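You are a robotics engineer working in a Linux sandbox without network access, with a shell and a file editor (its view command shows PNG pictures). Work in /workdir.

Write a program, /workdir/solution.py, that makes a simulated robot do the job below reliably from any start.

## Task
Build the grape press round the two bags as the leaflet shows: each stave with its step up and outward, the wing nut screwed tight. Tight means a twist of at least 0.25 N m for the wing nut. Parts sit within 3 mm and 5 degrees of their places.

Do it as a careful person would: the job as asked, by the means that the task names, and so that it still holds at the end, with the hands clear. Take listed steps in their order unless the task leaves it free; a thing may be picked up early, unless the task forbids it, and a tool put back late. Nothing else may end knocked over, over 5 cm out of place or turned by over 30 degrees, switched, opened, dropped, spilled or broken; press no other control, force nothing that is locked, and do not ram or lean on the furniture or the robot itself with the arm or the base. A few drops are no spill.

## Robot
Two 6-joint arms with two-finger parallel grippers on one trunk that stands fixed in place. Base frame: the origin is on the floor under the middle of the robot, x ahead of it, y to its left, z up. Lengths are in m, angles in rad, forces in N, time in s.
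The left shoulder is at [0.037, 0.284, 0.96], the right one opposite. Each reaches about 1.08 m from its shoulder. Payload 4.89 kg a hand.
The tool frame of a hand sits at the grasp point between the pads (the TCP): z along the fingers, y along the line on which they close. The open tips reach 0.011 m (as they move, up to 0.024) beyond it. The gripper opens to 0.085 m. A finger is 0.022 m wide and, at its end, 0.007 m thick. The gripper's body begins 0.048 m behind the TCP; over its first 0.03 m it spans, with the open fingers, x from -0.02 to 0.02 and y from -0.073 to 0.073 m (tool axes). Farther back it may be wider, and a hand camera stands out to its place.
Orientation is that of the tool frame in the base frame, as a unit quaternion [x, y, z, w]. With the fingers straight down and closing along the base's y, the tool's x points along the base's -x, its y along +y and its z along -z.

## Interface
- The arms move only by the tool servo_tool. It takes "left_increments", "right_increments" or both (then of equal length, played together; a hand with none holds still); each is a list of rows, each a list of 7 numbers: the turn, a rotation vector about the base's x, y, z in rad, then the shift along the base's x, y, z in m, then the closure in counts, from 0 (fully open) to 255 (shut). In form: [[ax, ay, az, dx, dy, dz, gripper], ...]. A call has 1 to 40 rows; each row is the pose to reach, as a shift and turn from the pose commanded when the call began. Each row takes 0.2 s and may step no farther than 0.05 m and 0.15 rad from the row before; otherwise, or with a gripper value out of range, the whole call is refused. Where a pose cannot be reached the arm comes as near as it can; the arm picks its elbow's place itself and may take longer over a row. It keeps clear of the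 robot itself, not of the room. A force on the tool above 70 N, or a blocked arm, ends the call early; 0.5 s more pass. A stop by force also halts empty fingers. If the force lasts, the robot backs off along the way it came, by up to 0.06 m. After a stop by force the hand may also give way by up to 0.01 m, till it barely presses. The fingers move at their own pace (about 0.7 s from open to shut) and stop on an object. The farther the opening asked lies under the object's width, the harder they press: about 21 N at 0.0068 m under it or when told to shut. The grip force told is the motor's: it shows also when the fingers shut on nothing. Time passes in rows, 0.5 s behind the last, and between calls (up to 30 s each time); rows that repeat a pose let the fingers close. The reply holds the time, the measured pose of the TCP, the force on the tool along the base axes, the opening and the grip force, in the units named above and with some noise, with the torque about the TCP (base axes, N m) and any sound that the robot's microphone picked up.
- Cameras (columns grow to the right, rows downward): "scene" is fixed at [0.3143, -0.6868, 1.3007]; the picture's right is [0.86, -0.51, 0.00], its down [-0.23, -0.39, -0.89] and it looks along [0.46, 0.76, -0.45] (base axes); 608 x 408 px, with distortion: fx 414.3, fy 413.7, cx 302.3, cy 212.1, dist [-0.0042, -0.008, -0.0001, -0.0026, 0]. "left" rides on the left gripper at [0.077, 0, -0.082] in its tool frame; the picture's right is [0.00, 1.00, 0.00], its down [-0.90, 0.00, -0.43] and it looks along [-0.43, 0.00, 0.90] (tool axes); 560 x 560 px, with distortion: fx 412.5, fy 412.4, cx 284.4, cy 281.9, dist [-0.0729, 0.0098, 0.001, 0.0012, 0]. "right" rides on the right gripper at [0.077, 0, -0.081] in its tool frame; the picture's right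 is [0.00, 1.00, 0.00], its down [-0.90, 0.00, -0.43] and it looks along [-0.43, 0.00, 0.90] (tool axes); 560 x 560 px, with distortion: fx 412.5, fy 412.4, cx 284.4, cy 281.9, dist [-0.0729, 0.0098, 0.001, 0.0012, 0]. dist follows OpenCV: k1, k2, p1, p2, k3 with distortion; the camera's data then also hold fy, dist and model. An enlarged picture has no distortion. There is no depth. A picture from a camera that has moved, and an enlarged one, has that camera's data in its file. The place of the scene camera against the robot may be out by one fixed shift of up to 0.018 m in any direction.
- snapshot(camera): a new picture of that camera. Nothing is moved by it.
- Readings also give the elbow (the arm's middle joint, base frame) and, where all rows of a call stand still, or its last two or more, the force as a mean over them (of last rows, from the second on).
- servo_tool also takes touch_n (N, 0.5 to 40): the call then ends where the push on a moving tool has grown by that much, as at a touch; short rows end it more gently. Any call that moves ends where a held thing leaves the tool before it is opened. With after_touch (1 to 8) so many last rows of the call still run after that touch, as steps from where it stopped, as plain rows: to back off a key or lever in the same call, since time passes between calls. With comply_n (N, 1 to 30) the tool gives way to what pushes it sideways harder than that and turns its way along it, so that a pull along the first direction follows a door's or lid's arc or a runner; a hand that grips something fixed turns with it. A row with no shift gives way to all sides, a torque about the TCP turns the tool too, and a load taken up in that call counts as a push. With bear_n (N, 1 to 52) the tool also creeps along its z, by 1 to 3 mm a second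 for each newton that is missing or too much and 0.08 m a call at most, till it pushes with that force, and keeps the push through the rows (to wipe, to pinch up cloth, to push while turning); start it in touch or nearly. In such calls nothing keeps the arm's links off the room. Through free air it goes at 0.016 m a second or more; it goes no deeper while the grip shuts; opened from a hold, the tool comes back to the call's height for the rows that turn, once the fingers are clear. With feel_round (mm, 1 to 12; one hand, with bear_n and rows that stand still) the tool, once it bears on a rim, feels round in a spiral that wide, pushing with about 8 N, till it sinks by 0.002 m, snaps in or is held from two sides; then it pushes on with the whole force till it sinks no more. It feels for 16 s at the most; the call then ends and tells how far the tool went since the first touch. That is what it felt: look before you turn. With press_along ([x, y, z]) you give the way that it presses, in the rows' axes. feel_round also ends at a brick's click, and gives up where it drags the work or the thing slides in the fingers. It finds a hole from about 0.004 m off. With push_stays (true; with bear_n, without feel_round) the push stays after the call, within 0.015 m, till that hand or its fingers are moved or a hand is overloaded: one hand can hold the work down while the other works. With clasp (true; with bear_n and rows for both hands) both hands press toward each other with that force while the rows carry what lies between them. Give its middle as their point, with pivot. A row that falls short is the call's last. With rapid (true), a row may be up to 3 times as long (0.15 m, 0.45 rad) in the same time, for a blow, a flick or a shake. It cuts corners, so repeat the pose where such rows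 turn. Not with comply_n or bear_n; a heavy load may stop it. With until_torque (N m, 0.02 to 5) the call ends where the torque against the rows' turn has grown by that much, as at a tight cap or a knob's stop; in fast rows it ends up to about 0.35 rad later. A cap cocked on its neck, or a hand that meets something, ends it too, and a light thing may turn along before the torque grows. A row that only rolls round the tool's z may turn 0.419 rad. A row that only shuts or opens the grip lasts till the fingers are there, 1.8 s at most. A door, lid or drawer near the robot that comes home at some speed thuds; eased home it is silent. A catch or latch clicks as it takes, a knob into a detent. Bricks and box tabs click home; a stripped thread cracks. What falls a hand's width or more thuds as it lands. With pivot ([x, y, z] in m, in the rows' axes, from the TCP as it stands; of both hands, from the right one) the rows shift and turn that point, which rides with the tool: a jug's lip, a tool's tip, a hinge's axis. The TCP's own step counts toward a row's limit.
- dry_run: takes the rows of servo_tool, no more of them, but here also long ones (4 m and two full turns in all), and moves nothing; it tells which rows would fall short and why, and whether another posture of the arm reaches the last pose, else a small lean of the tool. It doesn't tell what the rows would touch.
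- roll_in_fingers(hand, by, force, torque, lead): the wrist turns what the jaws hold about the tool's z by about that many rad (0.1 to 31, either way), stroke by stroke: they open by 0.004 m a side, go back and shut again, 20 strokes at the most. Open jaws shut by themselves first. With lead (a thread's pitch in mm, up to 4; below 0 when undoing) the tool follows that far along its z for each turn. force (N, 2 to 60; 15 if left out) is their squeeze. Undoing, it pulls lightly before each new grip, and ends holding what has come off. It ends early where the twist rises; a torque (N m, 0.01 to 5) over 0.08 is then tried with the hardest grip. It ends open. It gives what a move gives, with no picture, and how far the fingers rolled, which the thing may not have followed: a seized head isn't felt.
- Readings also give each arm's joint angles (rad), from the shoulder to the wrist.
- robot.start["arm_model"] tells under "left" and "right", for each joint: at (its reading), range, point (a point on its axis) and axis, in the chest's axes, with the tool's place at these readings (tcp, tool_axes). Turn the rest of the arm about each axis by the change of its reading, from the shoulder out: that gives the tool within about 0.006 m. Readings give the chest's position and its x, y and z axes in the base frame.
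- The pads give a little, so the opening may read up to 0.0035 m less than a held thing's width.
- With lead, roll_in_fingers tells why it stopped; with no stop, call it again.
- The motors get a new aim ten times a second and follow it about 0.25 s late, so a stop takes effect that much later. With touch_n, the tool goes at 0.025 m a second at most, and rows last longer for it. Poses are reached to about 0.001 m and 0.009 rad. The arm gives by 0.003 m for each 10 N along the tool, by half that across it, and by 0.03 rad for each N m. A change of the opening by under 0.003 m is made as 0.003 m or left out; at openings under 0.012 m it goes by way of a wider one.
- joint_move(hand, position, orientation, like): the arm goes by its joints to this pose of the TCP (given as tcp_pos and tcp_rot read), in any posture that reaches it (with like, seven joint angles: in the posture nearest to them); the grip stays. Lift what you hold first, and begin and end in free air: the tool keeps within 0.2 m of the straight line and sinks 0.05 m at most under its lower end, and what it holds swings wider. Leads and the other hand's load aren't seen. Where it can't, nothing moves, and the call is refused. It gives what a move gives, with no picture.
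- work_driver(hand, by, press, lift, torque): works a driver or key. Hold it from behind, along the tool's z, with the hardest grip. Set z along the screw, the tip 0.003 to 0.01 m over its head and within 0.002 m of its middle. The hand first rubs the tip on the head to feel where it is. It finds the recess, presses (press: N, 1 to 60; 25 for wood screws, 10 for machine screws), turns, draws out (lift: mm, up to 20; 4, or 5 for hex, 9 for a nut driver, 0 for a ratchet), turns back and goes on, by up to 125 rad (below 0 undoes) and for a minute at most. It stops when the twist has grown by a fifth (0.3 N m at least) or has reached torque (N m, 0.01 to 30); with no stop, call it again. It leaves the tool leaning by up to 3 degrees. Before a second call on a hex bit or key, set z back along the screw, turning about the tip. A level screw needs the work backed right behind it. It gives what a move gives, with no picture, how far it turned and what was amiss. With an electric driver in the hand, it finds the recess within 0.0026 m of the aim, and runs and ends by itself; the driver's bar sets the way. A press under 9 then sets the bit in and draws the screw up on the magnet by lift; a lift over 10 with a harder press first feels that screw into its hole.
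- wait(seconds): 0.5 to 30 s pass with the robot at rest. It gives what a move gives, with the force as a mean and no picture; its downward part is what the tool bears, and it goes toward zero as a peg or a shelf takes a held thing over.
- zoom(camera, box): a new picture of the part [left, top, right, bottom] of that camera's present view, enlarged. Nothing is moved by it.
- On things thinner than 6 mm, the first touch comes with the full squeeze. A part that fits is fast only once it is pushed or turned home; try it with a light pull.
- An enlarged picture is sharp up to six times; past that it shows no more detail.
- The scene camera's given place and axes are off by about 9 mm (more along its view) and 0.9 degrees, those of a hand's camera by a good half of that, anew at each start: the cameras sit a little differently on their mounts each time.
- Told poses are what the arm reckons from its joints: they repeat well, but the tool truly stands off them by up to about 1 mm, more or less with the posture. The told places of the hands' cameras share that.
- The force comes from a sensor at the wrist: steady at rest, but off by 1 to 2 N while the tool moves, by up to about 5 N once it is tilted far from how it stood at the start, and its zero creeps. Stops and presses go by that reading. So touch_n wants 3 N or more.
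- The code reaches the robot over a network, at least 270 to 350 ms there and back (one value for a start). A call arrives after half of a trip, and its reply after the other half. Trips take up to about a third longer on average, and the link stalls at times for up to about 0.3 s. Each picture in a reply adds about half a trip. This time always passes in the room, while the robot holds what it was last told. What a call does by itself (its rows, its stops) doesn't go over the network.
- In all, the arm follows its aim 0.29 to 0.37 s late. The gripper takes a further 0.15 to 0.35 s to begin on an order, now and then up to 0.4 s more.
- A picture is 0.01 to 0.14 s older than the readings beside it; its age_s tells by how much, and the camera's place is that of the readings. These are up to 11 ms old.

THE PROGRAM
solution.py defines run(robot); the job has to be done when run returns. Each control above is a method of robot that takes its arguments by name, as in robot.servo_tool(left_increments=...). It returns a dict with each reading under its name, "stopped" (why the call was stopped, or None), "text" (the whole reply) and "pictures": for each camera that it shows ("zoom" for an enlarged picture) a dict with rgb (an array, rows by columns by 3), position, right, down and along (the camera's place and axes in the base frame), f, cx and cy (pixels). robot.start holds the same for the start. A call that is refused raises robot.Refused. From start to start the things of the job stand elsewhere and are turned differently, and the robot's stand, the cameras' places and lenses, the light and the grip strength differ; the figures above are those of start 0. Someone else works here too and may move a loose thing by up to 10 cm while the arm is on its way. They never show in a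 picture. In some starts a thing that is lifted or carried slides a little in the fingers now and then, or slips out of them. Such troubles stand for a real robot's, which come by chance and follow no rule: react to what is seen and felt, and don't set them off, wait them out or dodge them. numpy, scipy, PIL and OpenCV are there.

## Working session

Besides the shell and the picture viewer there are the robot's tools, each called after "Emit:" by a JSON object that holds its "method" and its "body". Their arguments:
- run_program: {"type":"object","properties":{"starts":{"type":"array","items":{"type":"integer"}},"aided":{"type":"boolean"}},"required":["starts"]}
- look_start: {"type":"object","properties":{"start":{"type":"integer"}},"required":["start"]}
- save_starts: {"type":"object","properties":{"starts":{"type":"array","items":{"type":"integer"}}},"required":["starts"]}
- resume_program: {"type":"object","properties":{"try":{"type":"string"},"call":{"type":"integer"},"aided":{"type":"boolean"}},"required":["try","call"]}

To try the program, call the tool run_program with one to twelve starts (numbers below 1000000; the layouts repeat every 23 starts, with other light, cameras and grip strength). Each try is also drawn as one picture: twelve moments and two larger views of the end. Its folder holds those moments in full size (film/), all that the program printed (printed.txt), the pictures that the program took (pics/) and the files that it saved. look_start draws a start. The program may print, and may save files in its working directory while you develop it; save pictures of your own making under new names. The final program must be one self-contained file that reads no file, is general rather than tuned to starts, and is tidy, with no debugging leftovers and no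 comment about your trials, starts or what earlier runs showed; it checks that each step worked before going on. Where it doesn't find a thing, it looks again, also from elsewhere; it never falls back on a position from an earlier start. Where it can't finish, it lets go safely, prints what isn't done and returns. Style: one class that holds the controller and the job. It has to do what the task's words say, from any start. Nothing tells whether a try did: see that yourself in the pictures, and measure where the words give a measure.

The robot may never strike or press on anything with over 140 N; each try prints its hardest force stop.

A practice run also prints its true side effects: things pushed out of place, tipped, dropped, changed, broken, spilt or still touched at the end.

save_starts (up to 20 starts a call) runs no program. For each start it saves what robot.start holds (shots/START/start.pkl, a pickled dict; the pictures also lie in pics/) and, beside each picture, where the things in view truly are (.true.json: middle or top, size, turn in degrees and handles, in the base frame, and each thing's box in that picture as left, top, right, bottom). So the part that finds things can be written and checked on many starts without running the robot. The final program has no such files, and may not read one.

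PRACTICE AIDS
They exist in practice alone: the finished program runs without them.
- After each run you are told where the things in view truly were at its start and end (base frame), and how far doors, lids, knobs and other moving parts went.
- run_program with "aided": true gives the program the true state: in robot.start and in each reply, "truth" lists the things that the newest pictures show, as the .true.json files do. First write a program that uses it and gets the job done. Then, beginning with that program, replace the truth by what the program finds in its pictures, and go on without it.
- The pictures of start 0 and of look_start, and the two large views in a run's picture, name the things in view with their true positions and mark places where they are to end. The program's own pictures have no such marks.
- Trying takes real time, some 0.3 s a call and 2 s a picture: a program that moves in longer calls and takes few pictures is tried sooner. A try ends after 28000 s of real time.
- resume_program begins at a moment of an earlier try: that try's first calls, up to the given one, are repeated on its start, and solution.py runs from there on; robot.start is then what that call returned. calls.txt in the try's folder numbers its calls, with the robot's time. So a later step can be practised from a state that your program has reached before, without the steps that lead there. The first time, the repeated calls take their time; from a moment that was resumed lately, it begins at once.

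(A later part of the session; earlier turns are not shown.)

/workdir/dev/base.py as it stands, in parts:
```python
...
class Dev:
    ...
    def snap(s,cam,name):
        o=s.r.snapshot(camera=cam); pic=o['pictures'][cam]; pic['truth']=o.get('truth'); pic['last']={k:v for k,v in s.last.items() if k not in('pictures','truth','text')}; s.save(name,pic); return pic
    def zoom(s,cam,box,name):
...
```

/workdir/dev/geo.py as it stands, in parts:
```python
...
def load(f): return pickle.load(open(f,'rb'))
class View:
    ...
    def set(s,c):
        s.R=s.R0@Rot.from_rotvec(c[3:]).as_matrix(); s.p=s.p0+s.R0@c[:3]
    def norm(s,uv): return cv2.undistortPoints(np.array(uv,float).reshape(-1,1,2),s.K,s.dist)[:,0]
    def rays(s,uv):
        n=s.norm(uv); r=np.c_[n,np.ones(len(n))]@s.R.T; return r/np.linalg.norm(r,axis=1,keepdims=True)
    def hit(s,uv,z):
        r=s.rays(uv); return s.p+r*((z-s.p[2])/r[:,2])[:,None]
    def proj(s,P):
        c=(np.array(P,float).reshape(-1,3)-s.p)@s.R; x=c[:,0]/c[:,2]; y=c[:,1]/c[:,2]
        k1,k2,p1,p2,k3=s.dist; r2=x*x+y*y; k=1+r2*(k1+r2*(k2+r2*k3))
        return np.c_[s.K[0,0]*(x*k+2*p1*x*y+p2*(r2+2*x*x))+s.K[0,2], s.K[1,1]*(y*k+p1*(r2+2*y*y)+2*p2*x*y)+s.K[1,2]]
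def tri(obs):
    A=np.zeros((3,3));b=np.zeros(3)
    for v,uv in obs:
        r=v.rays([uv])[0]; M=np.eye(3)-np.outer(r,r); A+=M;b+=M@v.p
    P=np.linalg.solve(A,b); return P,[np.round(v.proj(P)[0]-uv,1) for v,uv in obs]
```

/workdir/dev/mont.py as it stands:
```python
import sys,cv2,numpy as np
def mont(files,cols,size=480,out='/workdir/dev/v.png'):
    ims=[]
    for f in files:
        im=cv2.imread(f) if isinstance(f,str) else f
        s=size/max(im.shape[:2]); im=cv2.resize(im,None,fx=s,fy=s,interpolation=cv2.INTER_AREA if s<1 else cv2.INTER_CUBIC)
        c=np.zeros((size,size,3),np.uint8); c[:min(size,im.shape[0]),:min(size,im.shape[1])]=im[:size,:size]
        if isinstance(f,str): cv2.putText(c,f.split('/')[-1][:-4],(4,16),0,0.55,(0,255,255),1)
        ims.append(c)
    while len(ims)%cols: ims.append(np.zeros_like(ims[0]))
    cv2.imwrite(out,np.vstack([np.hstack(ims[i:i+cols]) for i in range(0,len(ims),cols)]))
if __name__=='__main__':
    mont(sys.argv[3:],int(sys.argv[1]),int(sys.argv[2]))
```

View /workdir/dev/v.png

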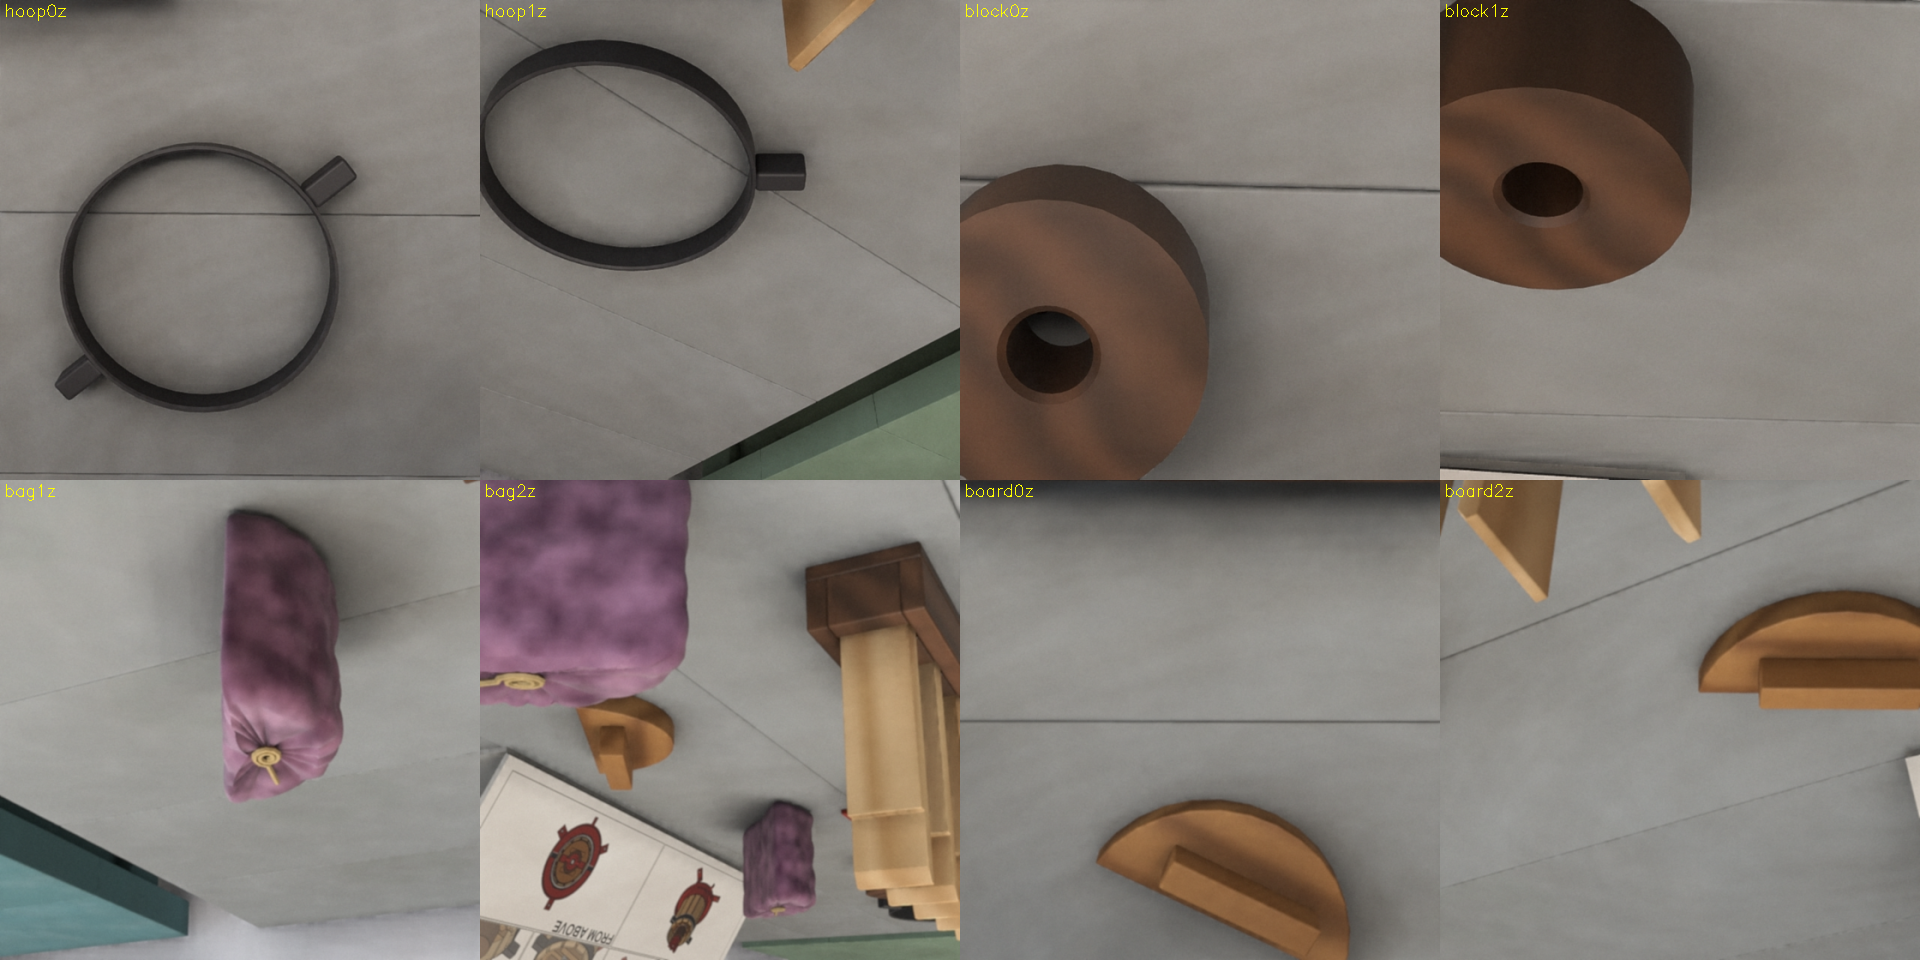

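```bash
cd /workdir/runs/006_start2; ls -l --time-style=full-iso *.pkl | awk '{print $7,$9}' | sort | head -12; ls -ld --time-style=full-iso ../*; rm ../../dev/v.png; python3 ../../dev/mont.py 4 480 spinz.png sidez.png stave0z.png stave1z.png stave2z.png nut1z.png nut2z.png nut0z.png grip0z.png grip1z.png grip2z.png grip3z.png
```

```text
09:31:48.054675400 press00.pkl
09:31:51.375956862 press00z.pkl
09:32:01.575168664 press01.pkl
09:32:04.486399521 press01z.pkl
09:32:19.849971075 press02.pkl
09:32:23.007903417 press02z.pkl
09:32:32.368558933 press03.pkl
09:32:35.372602350 press03z.pkl
09:32:46.048068293 press04.pkl
09:32:49.040348395 press04z.pkl
09:32:56.799307223 press05.pkl
09:32:59.438466795 press05z.pkl
drwxr-xr-x 3 agent agent 4096 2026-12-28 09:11:28.440512737 +0000 ../002_start1
drwxr-xr-x 4 agent agent 4096 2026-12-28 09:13:33.280517300 +0000 ../003_start2
drwxr-xr-x 4 agent agent 4096 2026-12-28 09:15:31.064521605 +0000 ../004_start2
drwxr-xr-x 4 agent agent 4096 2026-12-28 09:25:01.252542445 +0000 ../005_start2
drwxr-xr-x 4 agent agent 4096 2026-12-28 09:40:13.636575792 +0000 ../006_start2
```

View /workdir/dev/v.png

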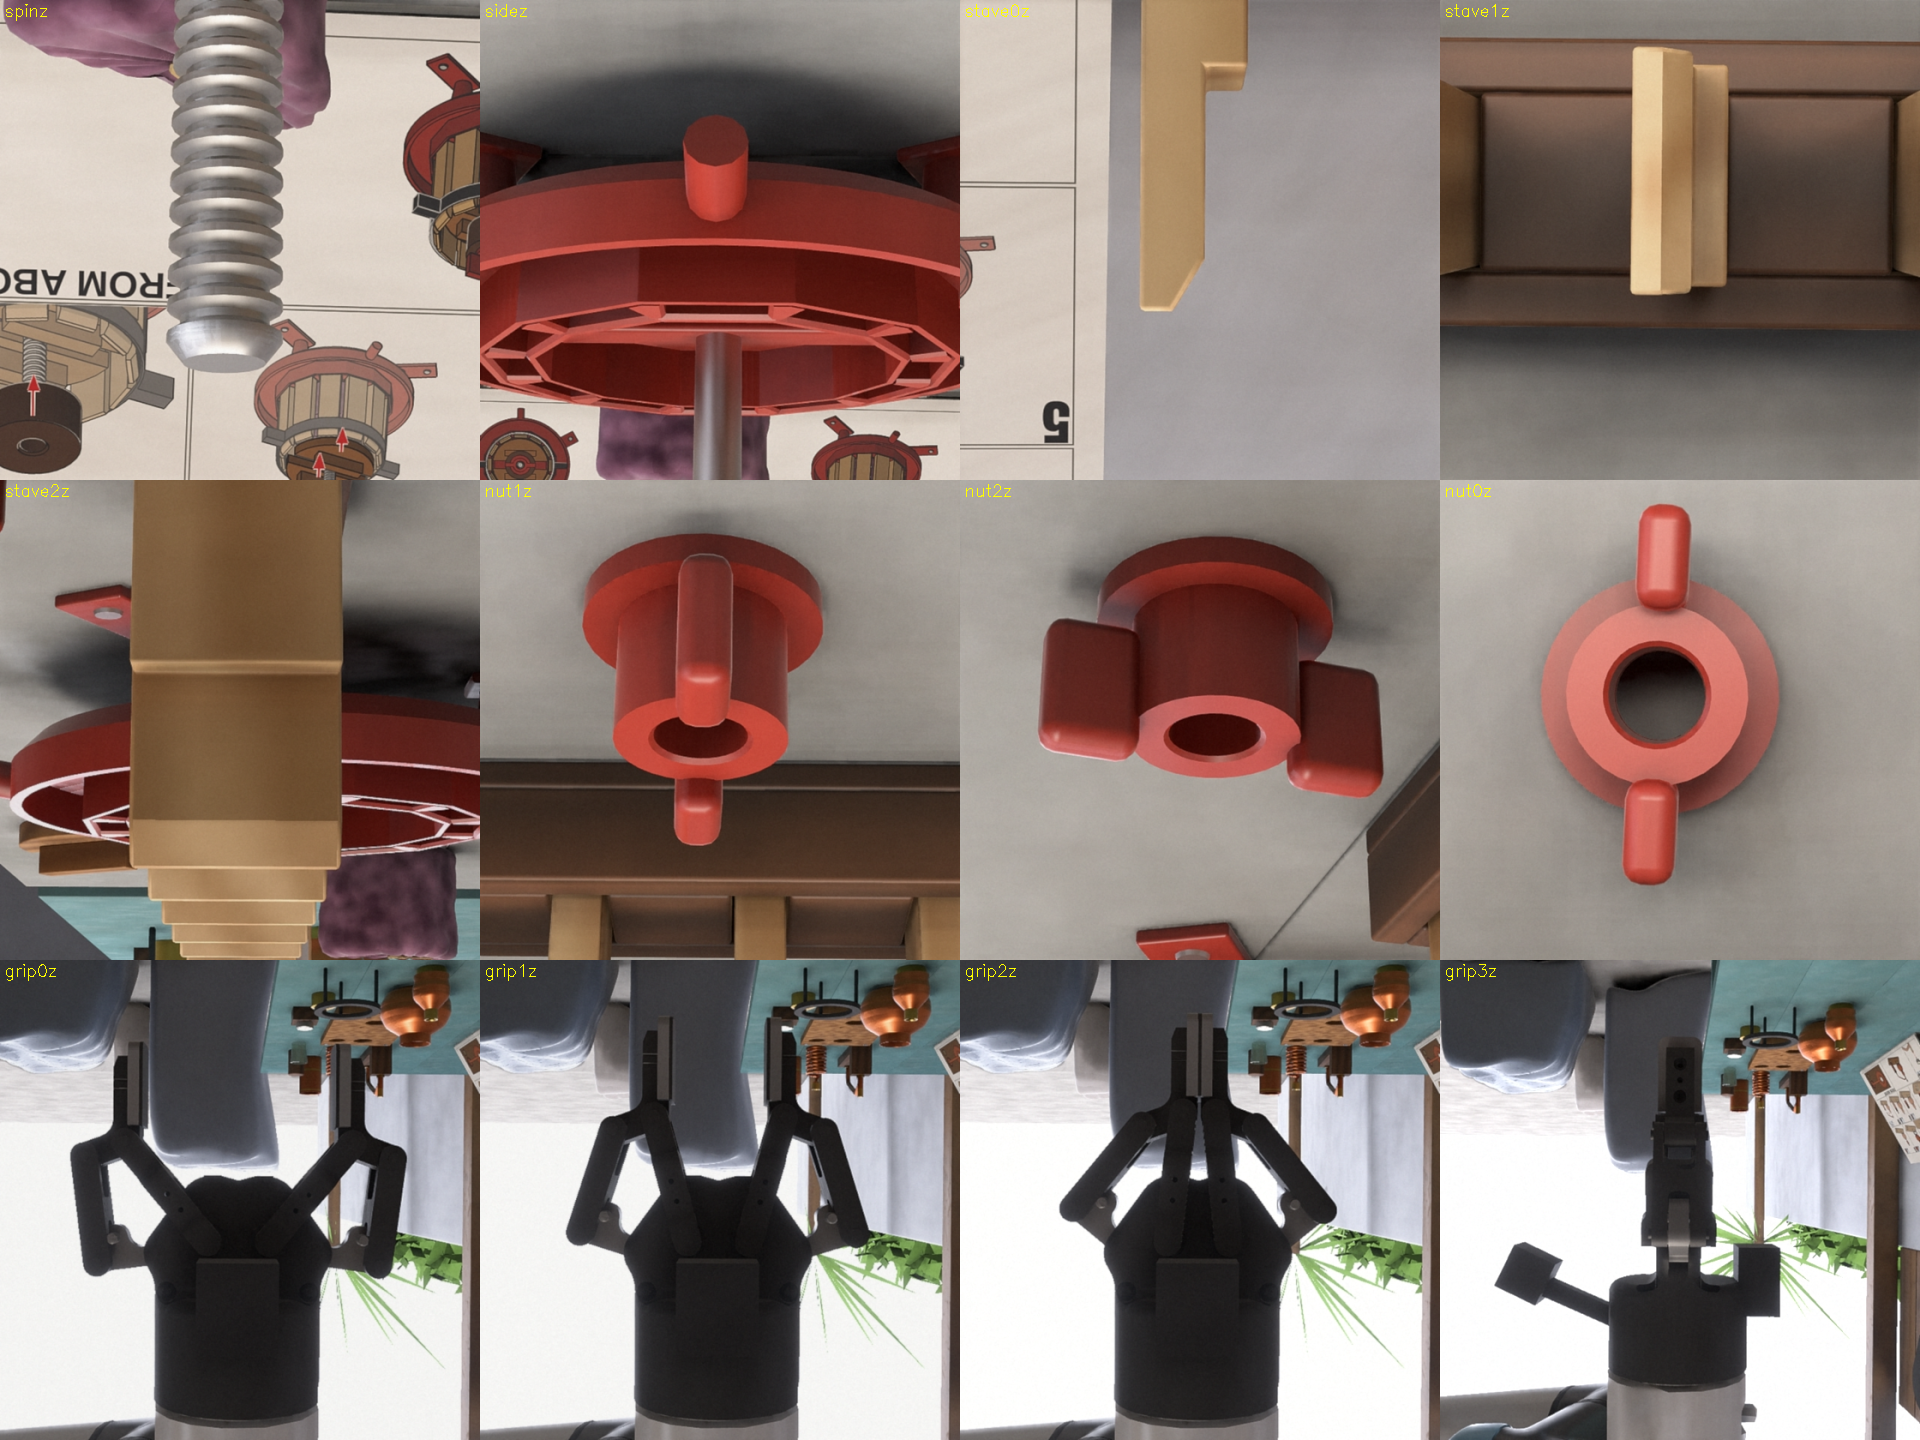

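```bash
cd /workdir/dev; cat > rect.py <<'E'
from geo import *
def rect(v,c,z,half,res,yaw=0):
    n=int(2*half/res); g=(np.arange(n)-n/2+0.5)*res
    X,Y=np.meshgrid(-g,-g,indexing='ij')
    P=np.c_[c[0]+X.ravel()*np.cos(yaw)-Y.ravel()*np.sin(yaw),c[1]+X.ravel()*np.sin(yaw)+Y.ravel()*np.cos(yaw),np.full(n*n,z)]
    uv=v.proj(P).astype(np.float32).reshape(n,n,2)
    return cv2.remap(v.rgb,uv[...,0],uv[...,1],cv2.INTER_CUBIC)
E
cat > fitpress.py <<'E'
from rect import *
from scipy.ndimage import map_coordinates
np.set_printoptions(precision=5,suppress=True,linewidth=150)
names=['/workdir/runs/005_start2/press%02dz.pkl'%i for i in range(11)]+['/workdir/runs/006_start2/press%02dz.pkl'%i for i in range(6)]
V=[View(load(n)) for n in names]
par=dict(x=0.790,y=0.0505,yaw=0.0,R1=0.1,R2=0.096,z1=0.786,ao=0.0705,ai=0.0545,z2=0.792,c0=0.0019,c1=0.00475,c2=0.00722,c3=-0.0122,c4=-0.00076,c5=-0.00691)
def edges(p):
    out=[]
    a=np.linspace(0,2*np.pi,120,endpoint=False)
    for R,s in((p['R1'],1),(p['R2'],-1)):
        out.append((np.c_[R*np.cos(a),R*np.sin(a),0*a+p['z1']],np.c_[-np.sin(a),np.cos(a),0*a]*s))
    for A,s in((p['ao'],1),(p['ai'],-1)):
        k=np.repeat(np.arange(12)*np.pi/6,7); t=np.tile(np.linspace(-.012,.012,7),12)
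        n=np.c_[np.cos(k),np.sin(k),0*k]; T=np.c_[-np.sin(k),np.cos(k),0*k]
        out.append((n*A+T*t[:,None]+[0,0,p['z2']],T*s))
    R=Rot.from_euler('z',p['yaw']).as_matrix()
    return np.vstack([o[0] for o in out])@R.T+[p['x'],p['y'],0],np.vstack([o[1] for o in out])@R.T
if __name__=='__main__':
    c=np.array([par['c%d'%i] for i in range(6)])
    for v in V: v.set(c)
    a=V[0]; b=V[1]
    print(tri([(a,(195,55)),(b,(748-560,13))]),tri([(a,(195,69)),(b,(748-560,26))]))
    ims=[]
    for i in (0,4,9,5):
        ims.append(rect(V[i],(0.790,0.0505),0.792,0.105,0.0002))
    im=np.mean(ims,0).astype(np.uint8)
    for r in range(50,105,5): cv2.line(im,(525,525+r*5),(535,525+r*5),(255,255,0),1)
    cv2.imwrite('v.png',im[...,::-1])
E
python3 fitpress.py
```

```text
(array([0.69405, 0.05048, 0.78735]), [array([-0.5, -0. ]), array([ 0.5, -0. ])]) (array([0.69788, 0.05032, 0.78647]), [array([-0.7, -0. ]), array([ 0.8, -0. ])])
```

View /workdir/dev/v.png

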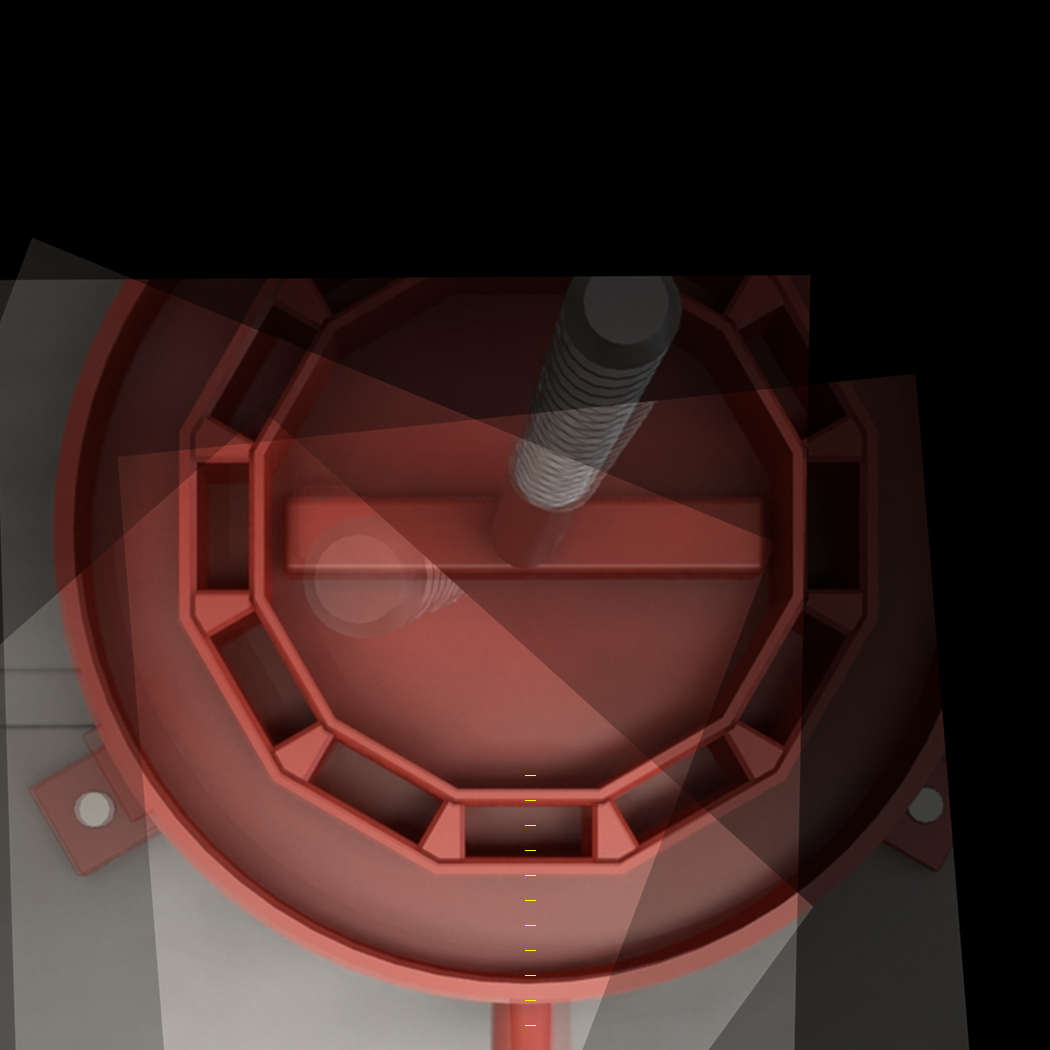

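```bash
cd /workdir/dev; cat > fp2.py <<'E'
from fitpress import *
par.update(R1=0.095,R2=0.091,z1=0.787,ao=0.0695,ai=0.053,x=0.7895,y=0.0502)
keys=list(par); x=np.array([par[k] for k in keys])
G=[cv2.GaussianBlur(v.rgb.astype(np.float32),(0,0),0.7) for v in V]
for L in (5,3,2,2):
    p=dict(zip(keys,x)); P,T=edges(p); obs=[]
    for v,g in zip(V,G):
        v.set(x[-6:]); uv=v.proj(P); t=v.proj(P+1e-4*T)-uv; t/=np.linalg.norm(t,axis=1,keepdims=True); n=np.c_[t[:,1],-t[:,0]]
        s=np.arange(-L-1,L+1.01,0.25); q=uv[:,None]+n[:,None]*s[None,:,None]
        pr=cv2.remap(g,q[...,0].astype(np.float32),q[...,1].astype(np.float32),cv2.INTER_LINEAR)
        d=np.linalg.norm(pr[:,8:]-pr[:,:-8],axis=2); k=d.argmax(1); ok=(k>0)&(k<d.shape[1]-1)&(d.max(1)>12)&(uv.min(1)>8)&(uv.max(1)<552)
        obs.append((ok,n,uv+n*s[4:-4][k][:,None]))
    def res(x):
        P,_=edges(dict(zip(keys,x))); r=[]
        for v,(ok,n,q) in zip(V,obs):
            v.set(x[-6:]); r.append(((v.proj(P)-q)*n).sum(1)[ok])
        return np.concatenate(r)
    x=least_squares(res,x,loss='cauchy',f_scale=0.7,x_scale=0.001).x
    print({k:round(float(a),5) for k,a in zip(keys,x)},np.median(abs(res(x))))
# per-view residual shifts
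for v,(ok,n,q),nm in zip(V,obs,names):
    def r2(d):
        P,_=edges(dict(zip(keys,x))); v.set(x[-6:]); return ((v.proj(P+d)-q)*n).sum(1)[ok]
    o=least_squares(r2,np.zeros(3),loss='cauchy',f_scale=0.7,x_scale=0.001); print(nm[-20:],np.round(o.x*1000,2),round(np.median(abs(o.fun)),2))
p=dict(zip(keys,x))
ims=[]
for i,a in ((0,np.pi),(1,np.pi),(11,np.pi),(12,0)):
    a+=p['yaw']; im=rect(V[i],(p['x']+0.061*np.cos(a),p['y']+0.061*np.sin(a)),p['z2'],0.02,0.0001,a)
    im=cv2.convertScaleAbs(im,alpha=1.5)
    for r in range(-19,20): cv2.line(im,(200,200+r*10),(203+4*(r%5==0),200+r*10),(255,255,0),1); cv2.line(im,(200+r*10,200),(200+r*10,203+4*(r%5==0)),(255,255,0),1)
    ims.append(im)
cv2.imwrite('v.png',np.hstack(ims)[...,::-1])
E
python3 fp2.py
```

```text
{'x': 0.78977, 'y': 0.04988, 'yaw': -0.0004, 'R1': 0.09588, 'R2': 0.09178, 'z1': 0.78743, 'ao': 0.0695, 'ai': 0.0526, 'z2': 0.79341, 'c0': 0.00211, 'c1': 0.00441, 'c2': 0.00732, 'c3': -0.0131, 'c4': -0.00146, 'c5': -0.00648} 0.34133135403863535
{'x': 0.78977, 'y': 0.04985, 'yaw': -2e-05, 'R1': 0.09589, 'R2': 0.09179, 'z1': 0.78743, 'ao': 0.06952, 'ai': 0.05259, 'z2': 0.79347, 'c0': 0.00211, 'c1': 0.00438, 'c2': 0.00733, 'c3': -0.01322, 'c4': -0.00152, 'c5': -0.00636} 0.30322948104112035
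{'x': 0.78977, 'y': 0.04985, 'yaw': -9e-05, 'R1': 0.09589, 'R2': 0.09179, 'z1': 0.78742, 'ao': 0.06952, 'ai': 0.05258, 'z2': 0.79345, 'c0': 0.00212, 'c1': 0.00435, 'c2': 0.00734, 'c3': -0.01331, 'c4': -0.00154, 'c5': -0.00632} 0.2654717028110721
{'x': 0.78978, 'y': 0.04985, 'yaw': -1e-05, 'R1': 0.09589, 'R2': 0.09179, 'z1': 0.78742, 'ao': 0.06952, 'ai': 0.05258, 'z2': 0.79344, 'c0': 0.0021, 'c1': 0.00434, 'c2': 0.00734, 'c3': -0.01331, 'c4': -0.0015, 'c5': -0.0063} 0.255956023769436
_start2/press00z.pkl [-0.03  0.01  0.14] 0.13
_start2/press01z.pkl [ 0.1  -0.   -0.07] 0.17
_start2/press02z.pkl [ 0.38  0.11 -0.34] 0.16
_start2/press03z.pkl [ 0.11 -0.13  0.03] 0.18
_start2/press04z.pkl [-0.18 -0.11  0.16] 0.15
_start2/press05z.pkl [-0.15 -0.17  0.51] 0.15
_start2/press06z.pkl [ 0.15  0.1  -0.09] 0.14
_start2/press07z.pkl [ 0.37 -0.05 -0.5 ] 0.22
_start2/press08z.pkl [0.06 0.06 0.1 ] 0.17
_start2/press09z.pkl [-0.1   0.06  0.25] 0.15
_start2/press10z.pkl [ 0.07 -0.07  0.05] 0.12
_start2/press00z.pkl [-0.03 -0.27 -0.27] 0.13
_start2/press01z.pkl [ 0.15  0.03 -0.33] 0.16
_start2/press02z.pkl [-0.09  0.08  0.12] 0.14
_start2/press03z.pkl [ 0.16 -0.23  0.32] 0.16
_start2/press04z.pkl [ 0.17 -0.07  0.34] 0.17
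_start2/press05z.pkl [ 0.17 -0.23  0.36] 0.16
```

View /workdir/dev/v.png

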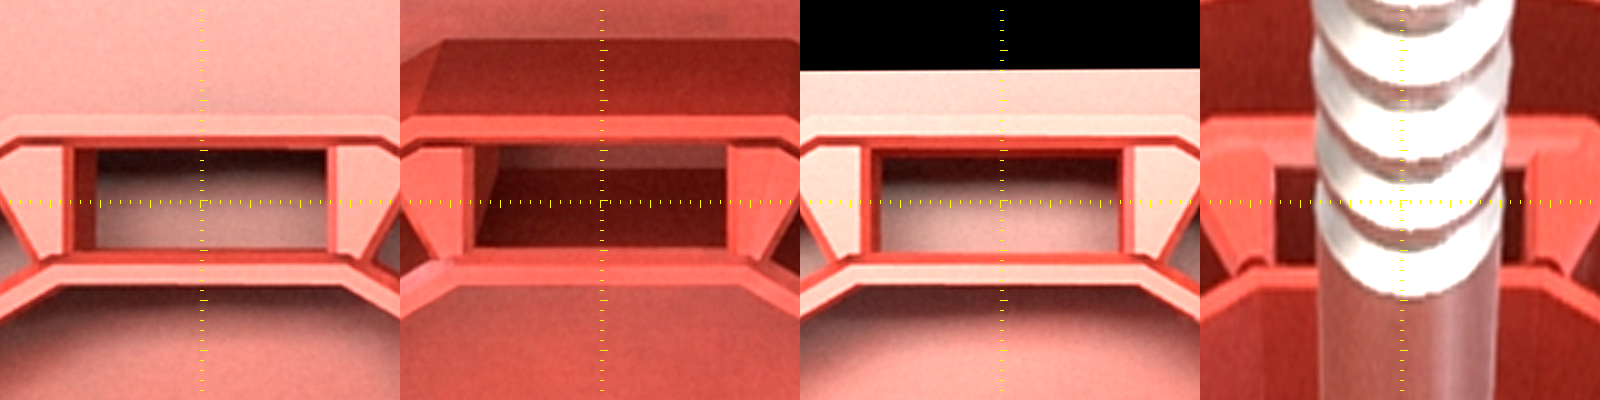

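```bash
cd /workdir/dev; cat > m2.py <<'E'
from geo import *
np.set_printoptions(precision=1,suppress=True)
c=np.array([0.0021,0.00434,0.00734,-0.01331,-0.0015,-0.0063])
V=lambda n,r='006': View(load(f'/workdir/runs/{r}_start2/'+n+'.pkl'),c)
k=560/480
def T(name,*o):
    P,r=tri([(v,(np.array(uv)%480+0.5)*k-0.5) for v,uv in o]); print(name,(P-[0,0,0.74])*1000,r); return P
n0,n1,n2=V('nut0z'),V('nut1z'),V('nut2z')
ctr=T('hub top centre',(n0,(1657,694)),(n1,(701,735)),(n2,(1218,736)))
def H(v,uv,z): return (v.hit([(np.array(uv)%480+0.5)*k-0.5],z)[0]-[ctr[0],ctr[1],0.74])*1000
print('hub',H(n0,(1567,694),ctr[2]),H(n0,(1748,694),ctr[2]),'hole',H(n0,(1604,694),ctr[2]),H(n0,(1615,694),ctr[2]),H(n0,(1704,694),ctr[2]))
for z in (0.745,0.746): print('flange',H(n0,(1541,694),z),H(n0,(1779,694),z))
def onplane(v,uv,n,p0):
    r=v.rays([(np.array(uv)%480+0.5)*k-0.5])[0]; return (v.p+r*((p0-v.p)@n)/(r@n)-[ctr[0],ctr[1],0.74])*1000
X=np.array([1,0,0]);Y=np.array([0,1,0])
print('flange edge',[onplane(n1,uv,X,ctr-[0.020,0,0]) for uv in [(700,533),(700,556)]])
print('wing',[onplane(n2,uv,Y,ctr+[0,0.004,0]) for uv in [(1048,618),(1140,625),(1038,742),(1130,752),(1380,670),(1383,785)]])
print('wing top',[H(n0,uv,0.773) for uv in [(1665,505),(1650,885),(1640,550),(1690,550)]])
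r0,s3,s1=V('stave1z'),V('stave3z'),V('stave0z')
for z in (0.762,0.766): print('rack',z,[(r0.hit([(np.array(uv)%480+0.5)*k-0.5],z)[0])*1000 for uv in [(1560,40),(1560,93),(1560,277),(1560,326),(1485,180),(1890,180)]])
print('stave top',[(r0.hit([(np.array(uv)%480+0.5)*k-0.5],0.854)[0])*1000 for uv in [(1633,48),(1633,294),(1662,170)]])
E
python3 m2.py
cat > col.py <<'E'
from geo import *
import json
rows=[]
for s in range(20):
    d=load(f'/workdir/shots/{s}/start.pkl'); H=np.zeros((100,120))
    v=View(d['pictures']['left'])
    X,Y=np.meshgrid(np.arange(0.64,0.9,0.01),np.arange(-0.2,0.5,0.01)); uv=v.proj(np.c_[X.ravel(),Y.ravel(),0*X.ravel()+0.74]).astype(int)
    uv=uv[(uv.min(1)>0)&(uv[:,0]<560)&(uv[:,1]<330)]
    t=np.median(v.rgb[uv[:,1],uv[:,0]],0); print(s,t,end='; ')
    im=cv2.GaussianBlur(v.rgb.astype(np.float32),(0,0),1.0)/t.astype(np.float32)
    hsv=cv2.cvtColor(im,cv2.COLOR_RGB2HSV)[215:440].reshape(-1,3)
    m=hsv[:,1]>0.08
    h=(hsv[m,0]+70)%360
    A=np.histogram2d(hsv[m,1],h,bins=(100,120),range=((0,1),(0,120)))[0]
    m=hsv[:,1]>0.3; h=(hsv[m,0]+70)%360
    B=np.histogram2d(hsv[m,2],h,bins=(100,120),range=((0,2),(0,120)))[0]
    rows.append(np.vstack([A,B]))
im=np.log1p(np.hstack([np.mean(rows,0)]+[rows[i] for i in (0,4,7,12)]))
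im=cv2.applyColorMap(np.clip(im*60,0,255).astype(np.uint8),cv2.COLORMAP_INFERNO); im=cv2.resize(im,None,fx=2.5,fy=2.5,interpolation=0)
for j in range(5):
    for h in range(-60,50,20): cv2.putText(im,str(h),(int((j*120+h+70)*2.5)-8,248),0,0.35,(255,255,255)); cv2.line(im,(int((j*120+h+70)*2.5),0),(int((j*120+h+70)*2.5),500),(70,70,70))
for y in range(0,500,25): cv2.putText(im,'%.1f'%(y/250 if y<250 else (y-250)/125),(0,y+4),0,0.35,(255,255,255))
cv2.imwrite('v.png',im)
E
python3 col.py
```

```text
hub top centre [698.  296.3  24.9] [array([0.1, 3.4]), array([0.1, 2.1]), array([-4.1, -2.1])]
hub [ -0.3 -13.9  24.9] [-0.6 14.  24.9] hole [-0.4 -8.2 24.9] [-0.4 -6.5 24.9] [-0.5  7.2 24.9]
flange [ -0.3 -19.9   5. ] [-0.8 20.   5. ]
flange [ -0.3 -19.8   6. ] [-0.8 19.9  6. ]
flange edge [array([-20. ,  -0.3,  -0.4]), array([-20. ,  -0.2,   4. ])]
wing [array([-29.1,   4. ,  10.1]), array([-13.9,   4. ,   8.7]), array([-29.4,   4. ,  32.9]), array([-14.8,   4. ,  32.5]), array([28. ,  4. , 10.3]), array([27.4,  4. , 32.2])]
wing top [array([-28.5,   1.1,  33. ]), array([28.1, -0.6, 33. ]), array([-21.8,  -2.6,  33. ]), array([-21.9,   4.8,  33. ])]
rack 0.762 [array([753.7, 252. , 762. ]), array([761.5, 252.1, 762. ]), array([788.8, 252.3, 762. ]), array([796.1, 252.4, 762. ]), array([774.5, 241.1, 762. ]), array([773.9, 301.2, 762. ])]
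rack 0.766 [array([754. , 252.3, 766. ]), array([761.8, 252.4, 766. ]), array([788.7, 252.6, 766. ]), array([795.9, 252.7, 766. ]), array([774.6, 241.5, 766. ]), array([774. , 300.8, 766. ])]
stave top [array([762.6, 266. , 854. ]), array([787.3, 266.3, 854. ]), array([774.8, 269.1, 854. ])]
0 [120.5 108.  105. ]; 1 [148. 145. 142.]; 2 [166. 158. 151.]; 3 [154.  147.  137.5]; 4 [126. 119. 108.]; 5 [139.  125.  114.5]; 6 [149. 153. 150.]; 7 [124. 128. 131.]; 8 [134. 132. 130.]; 9 [173.  175.5 174. ]; 10 [154. 155. 152.]; 11 [134. 127. 116.]; 12 [142. 130. 119.]; 13 [155. 150. 146.]; 14 [179. 187. 183.]; 15 [152. 151. 154.]; 16 [160. 147. 134.]; 17 [141.5 140.  144. ]; 18 [127. 121. 116.]; 19 [161. 159. 147.]; 
```

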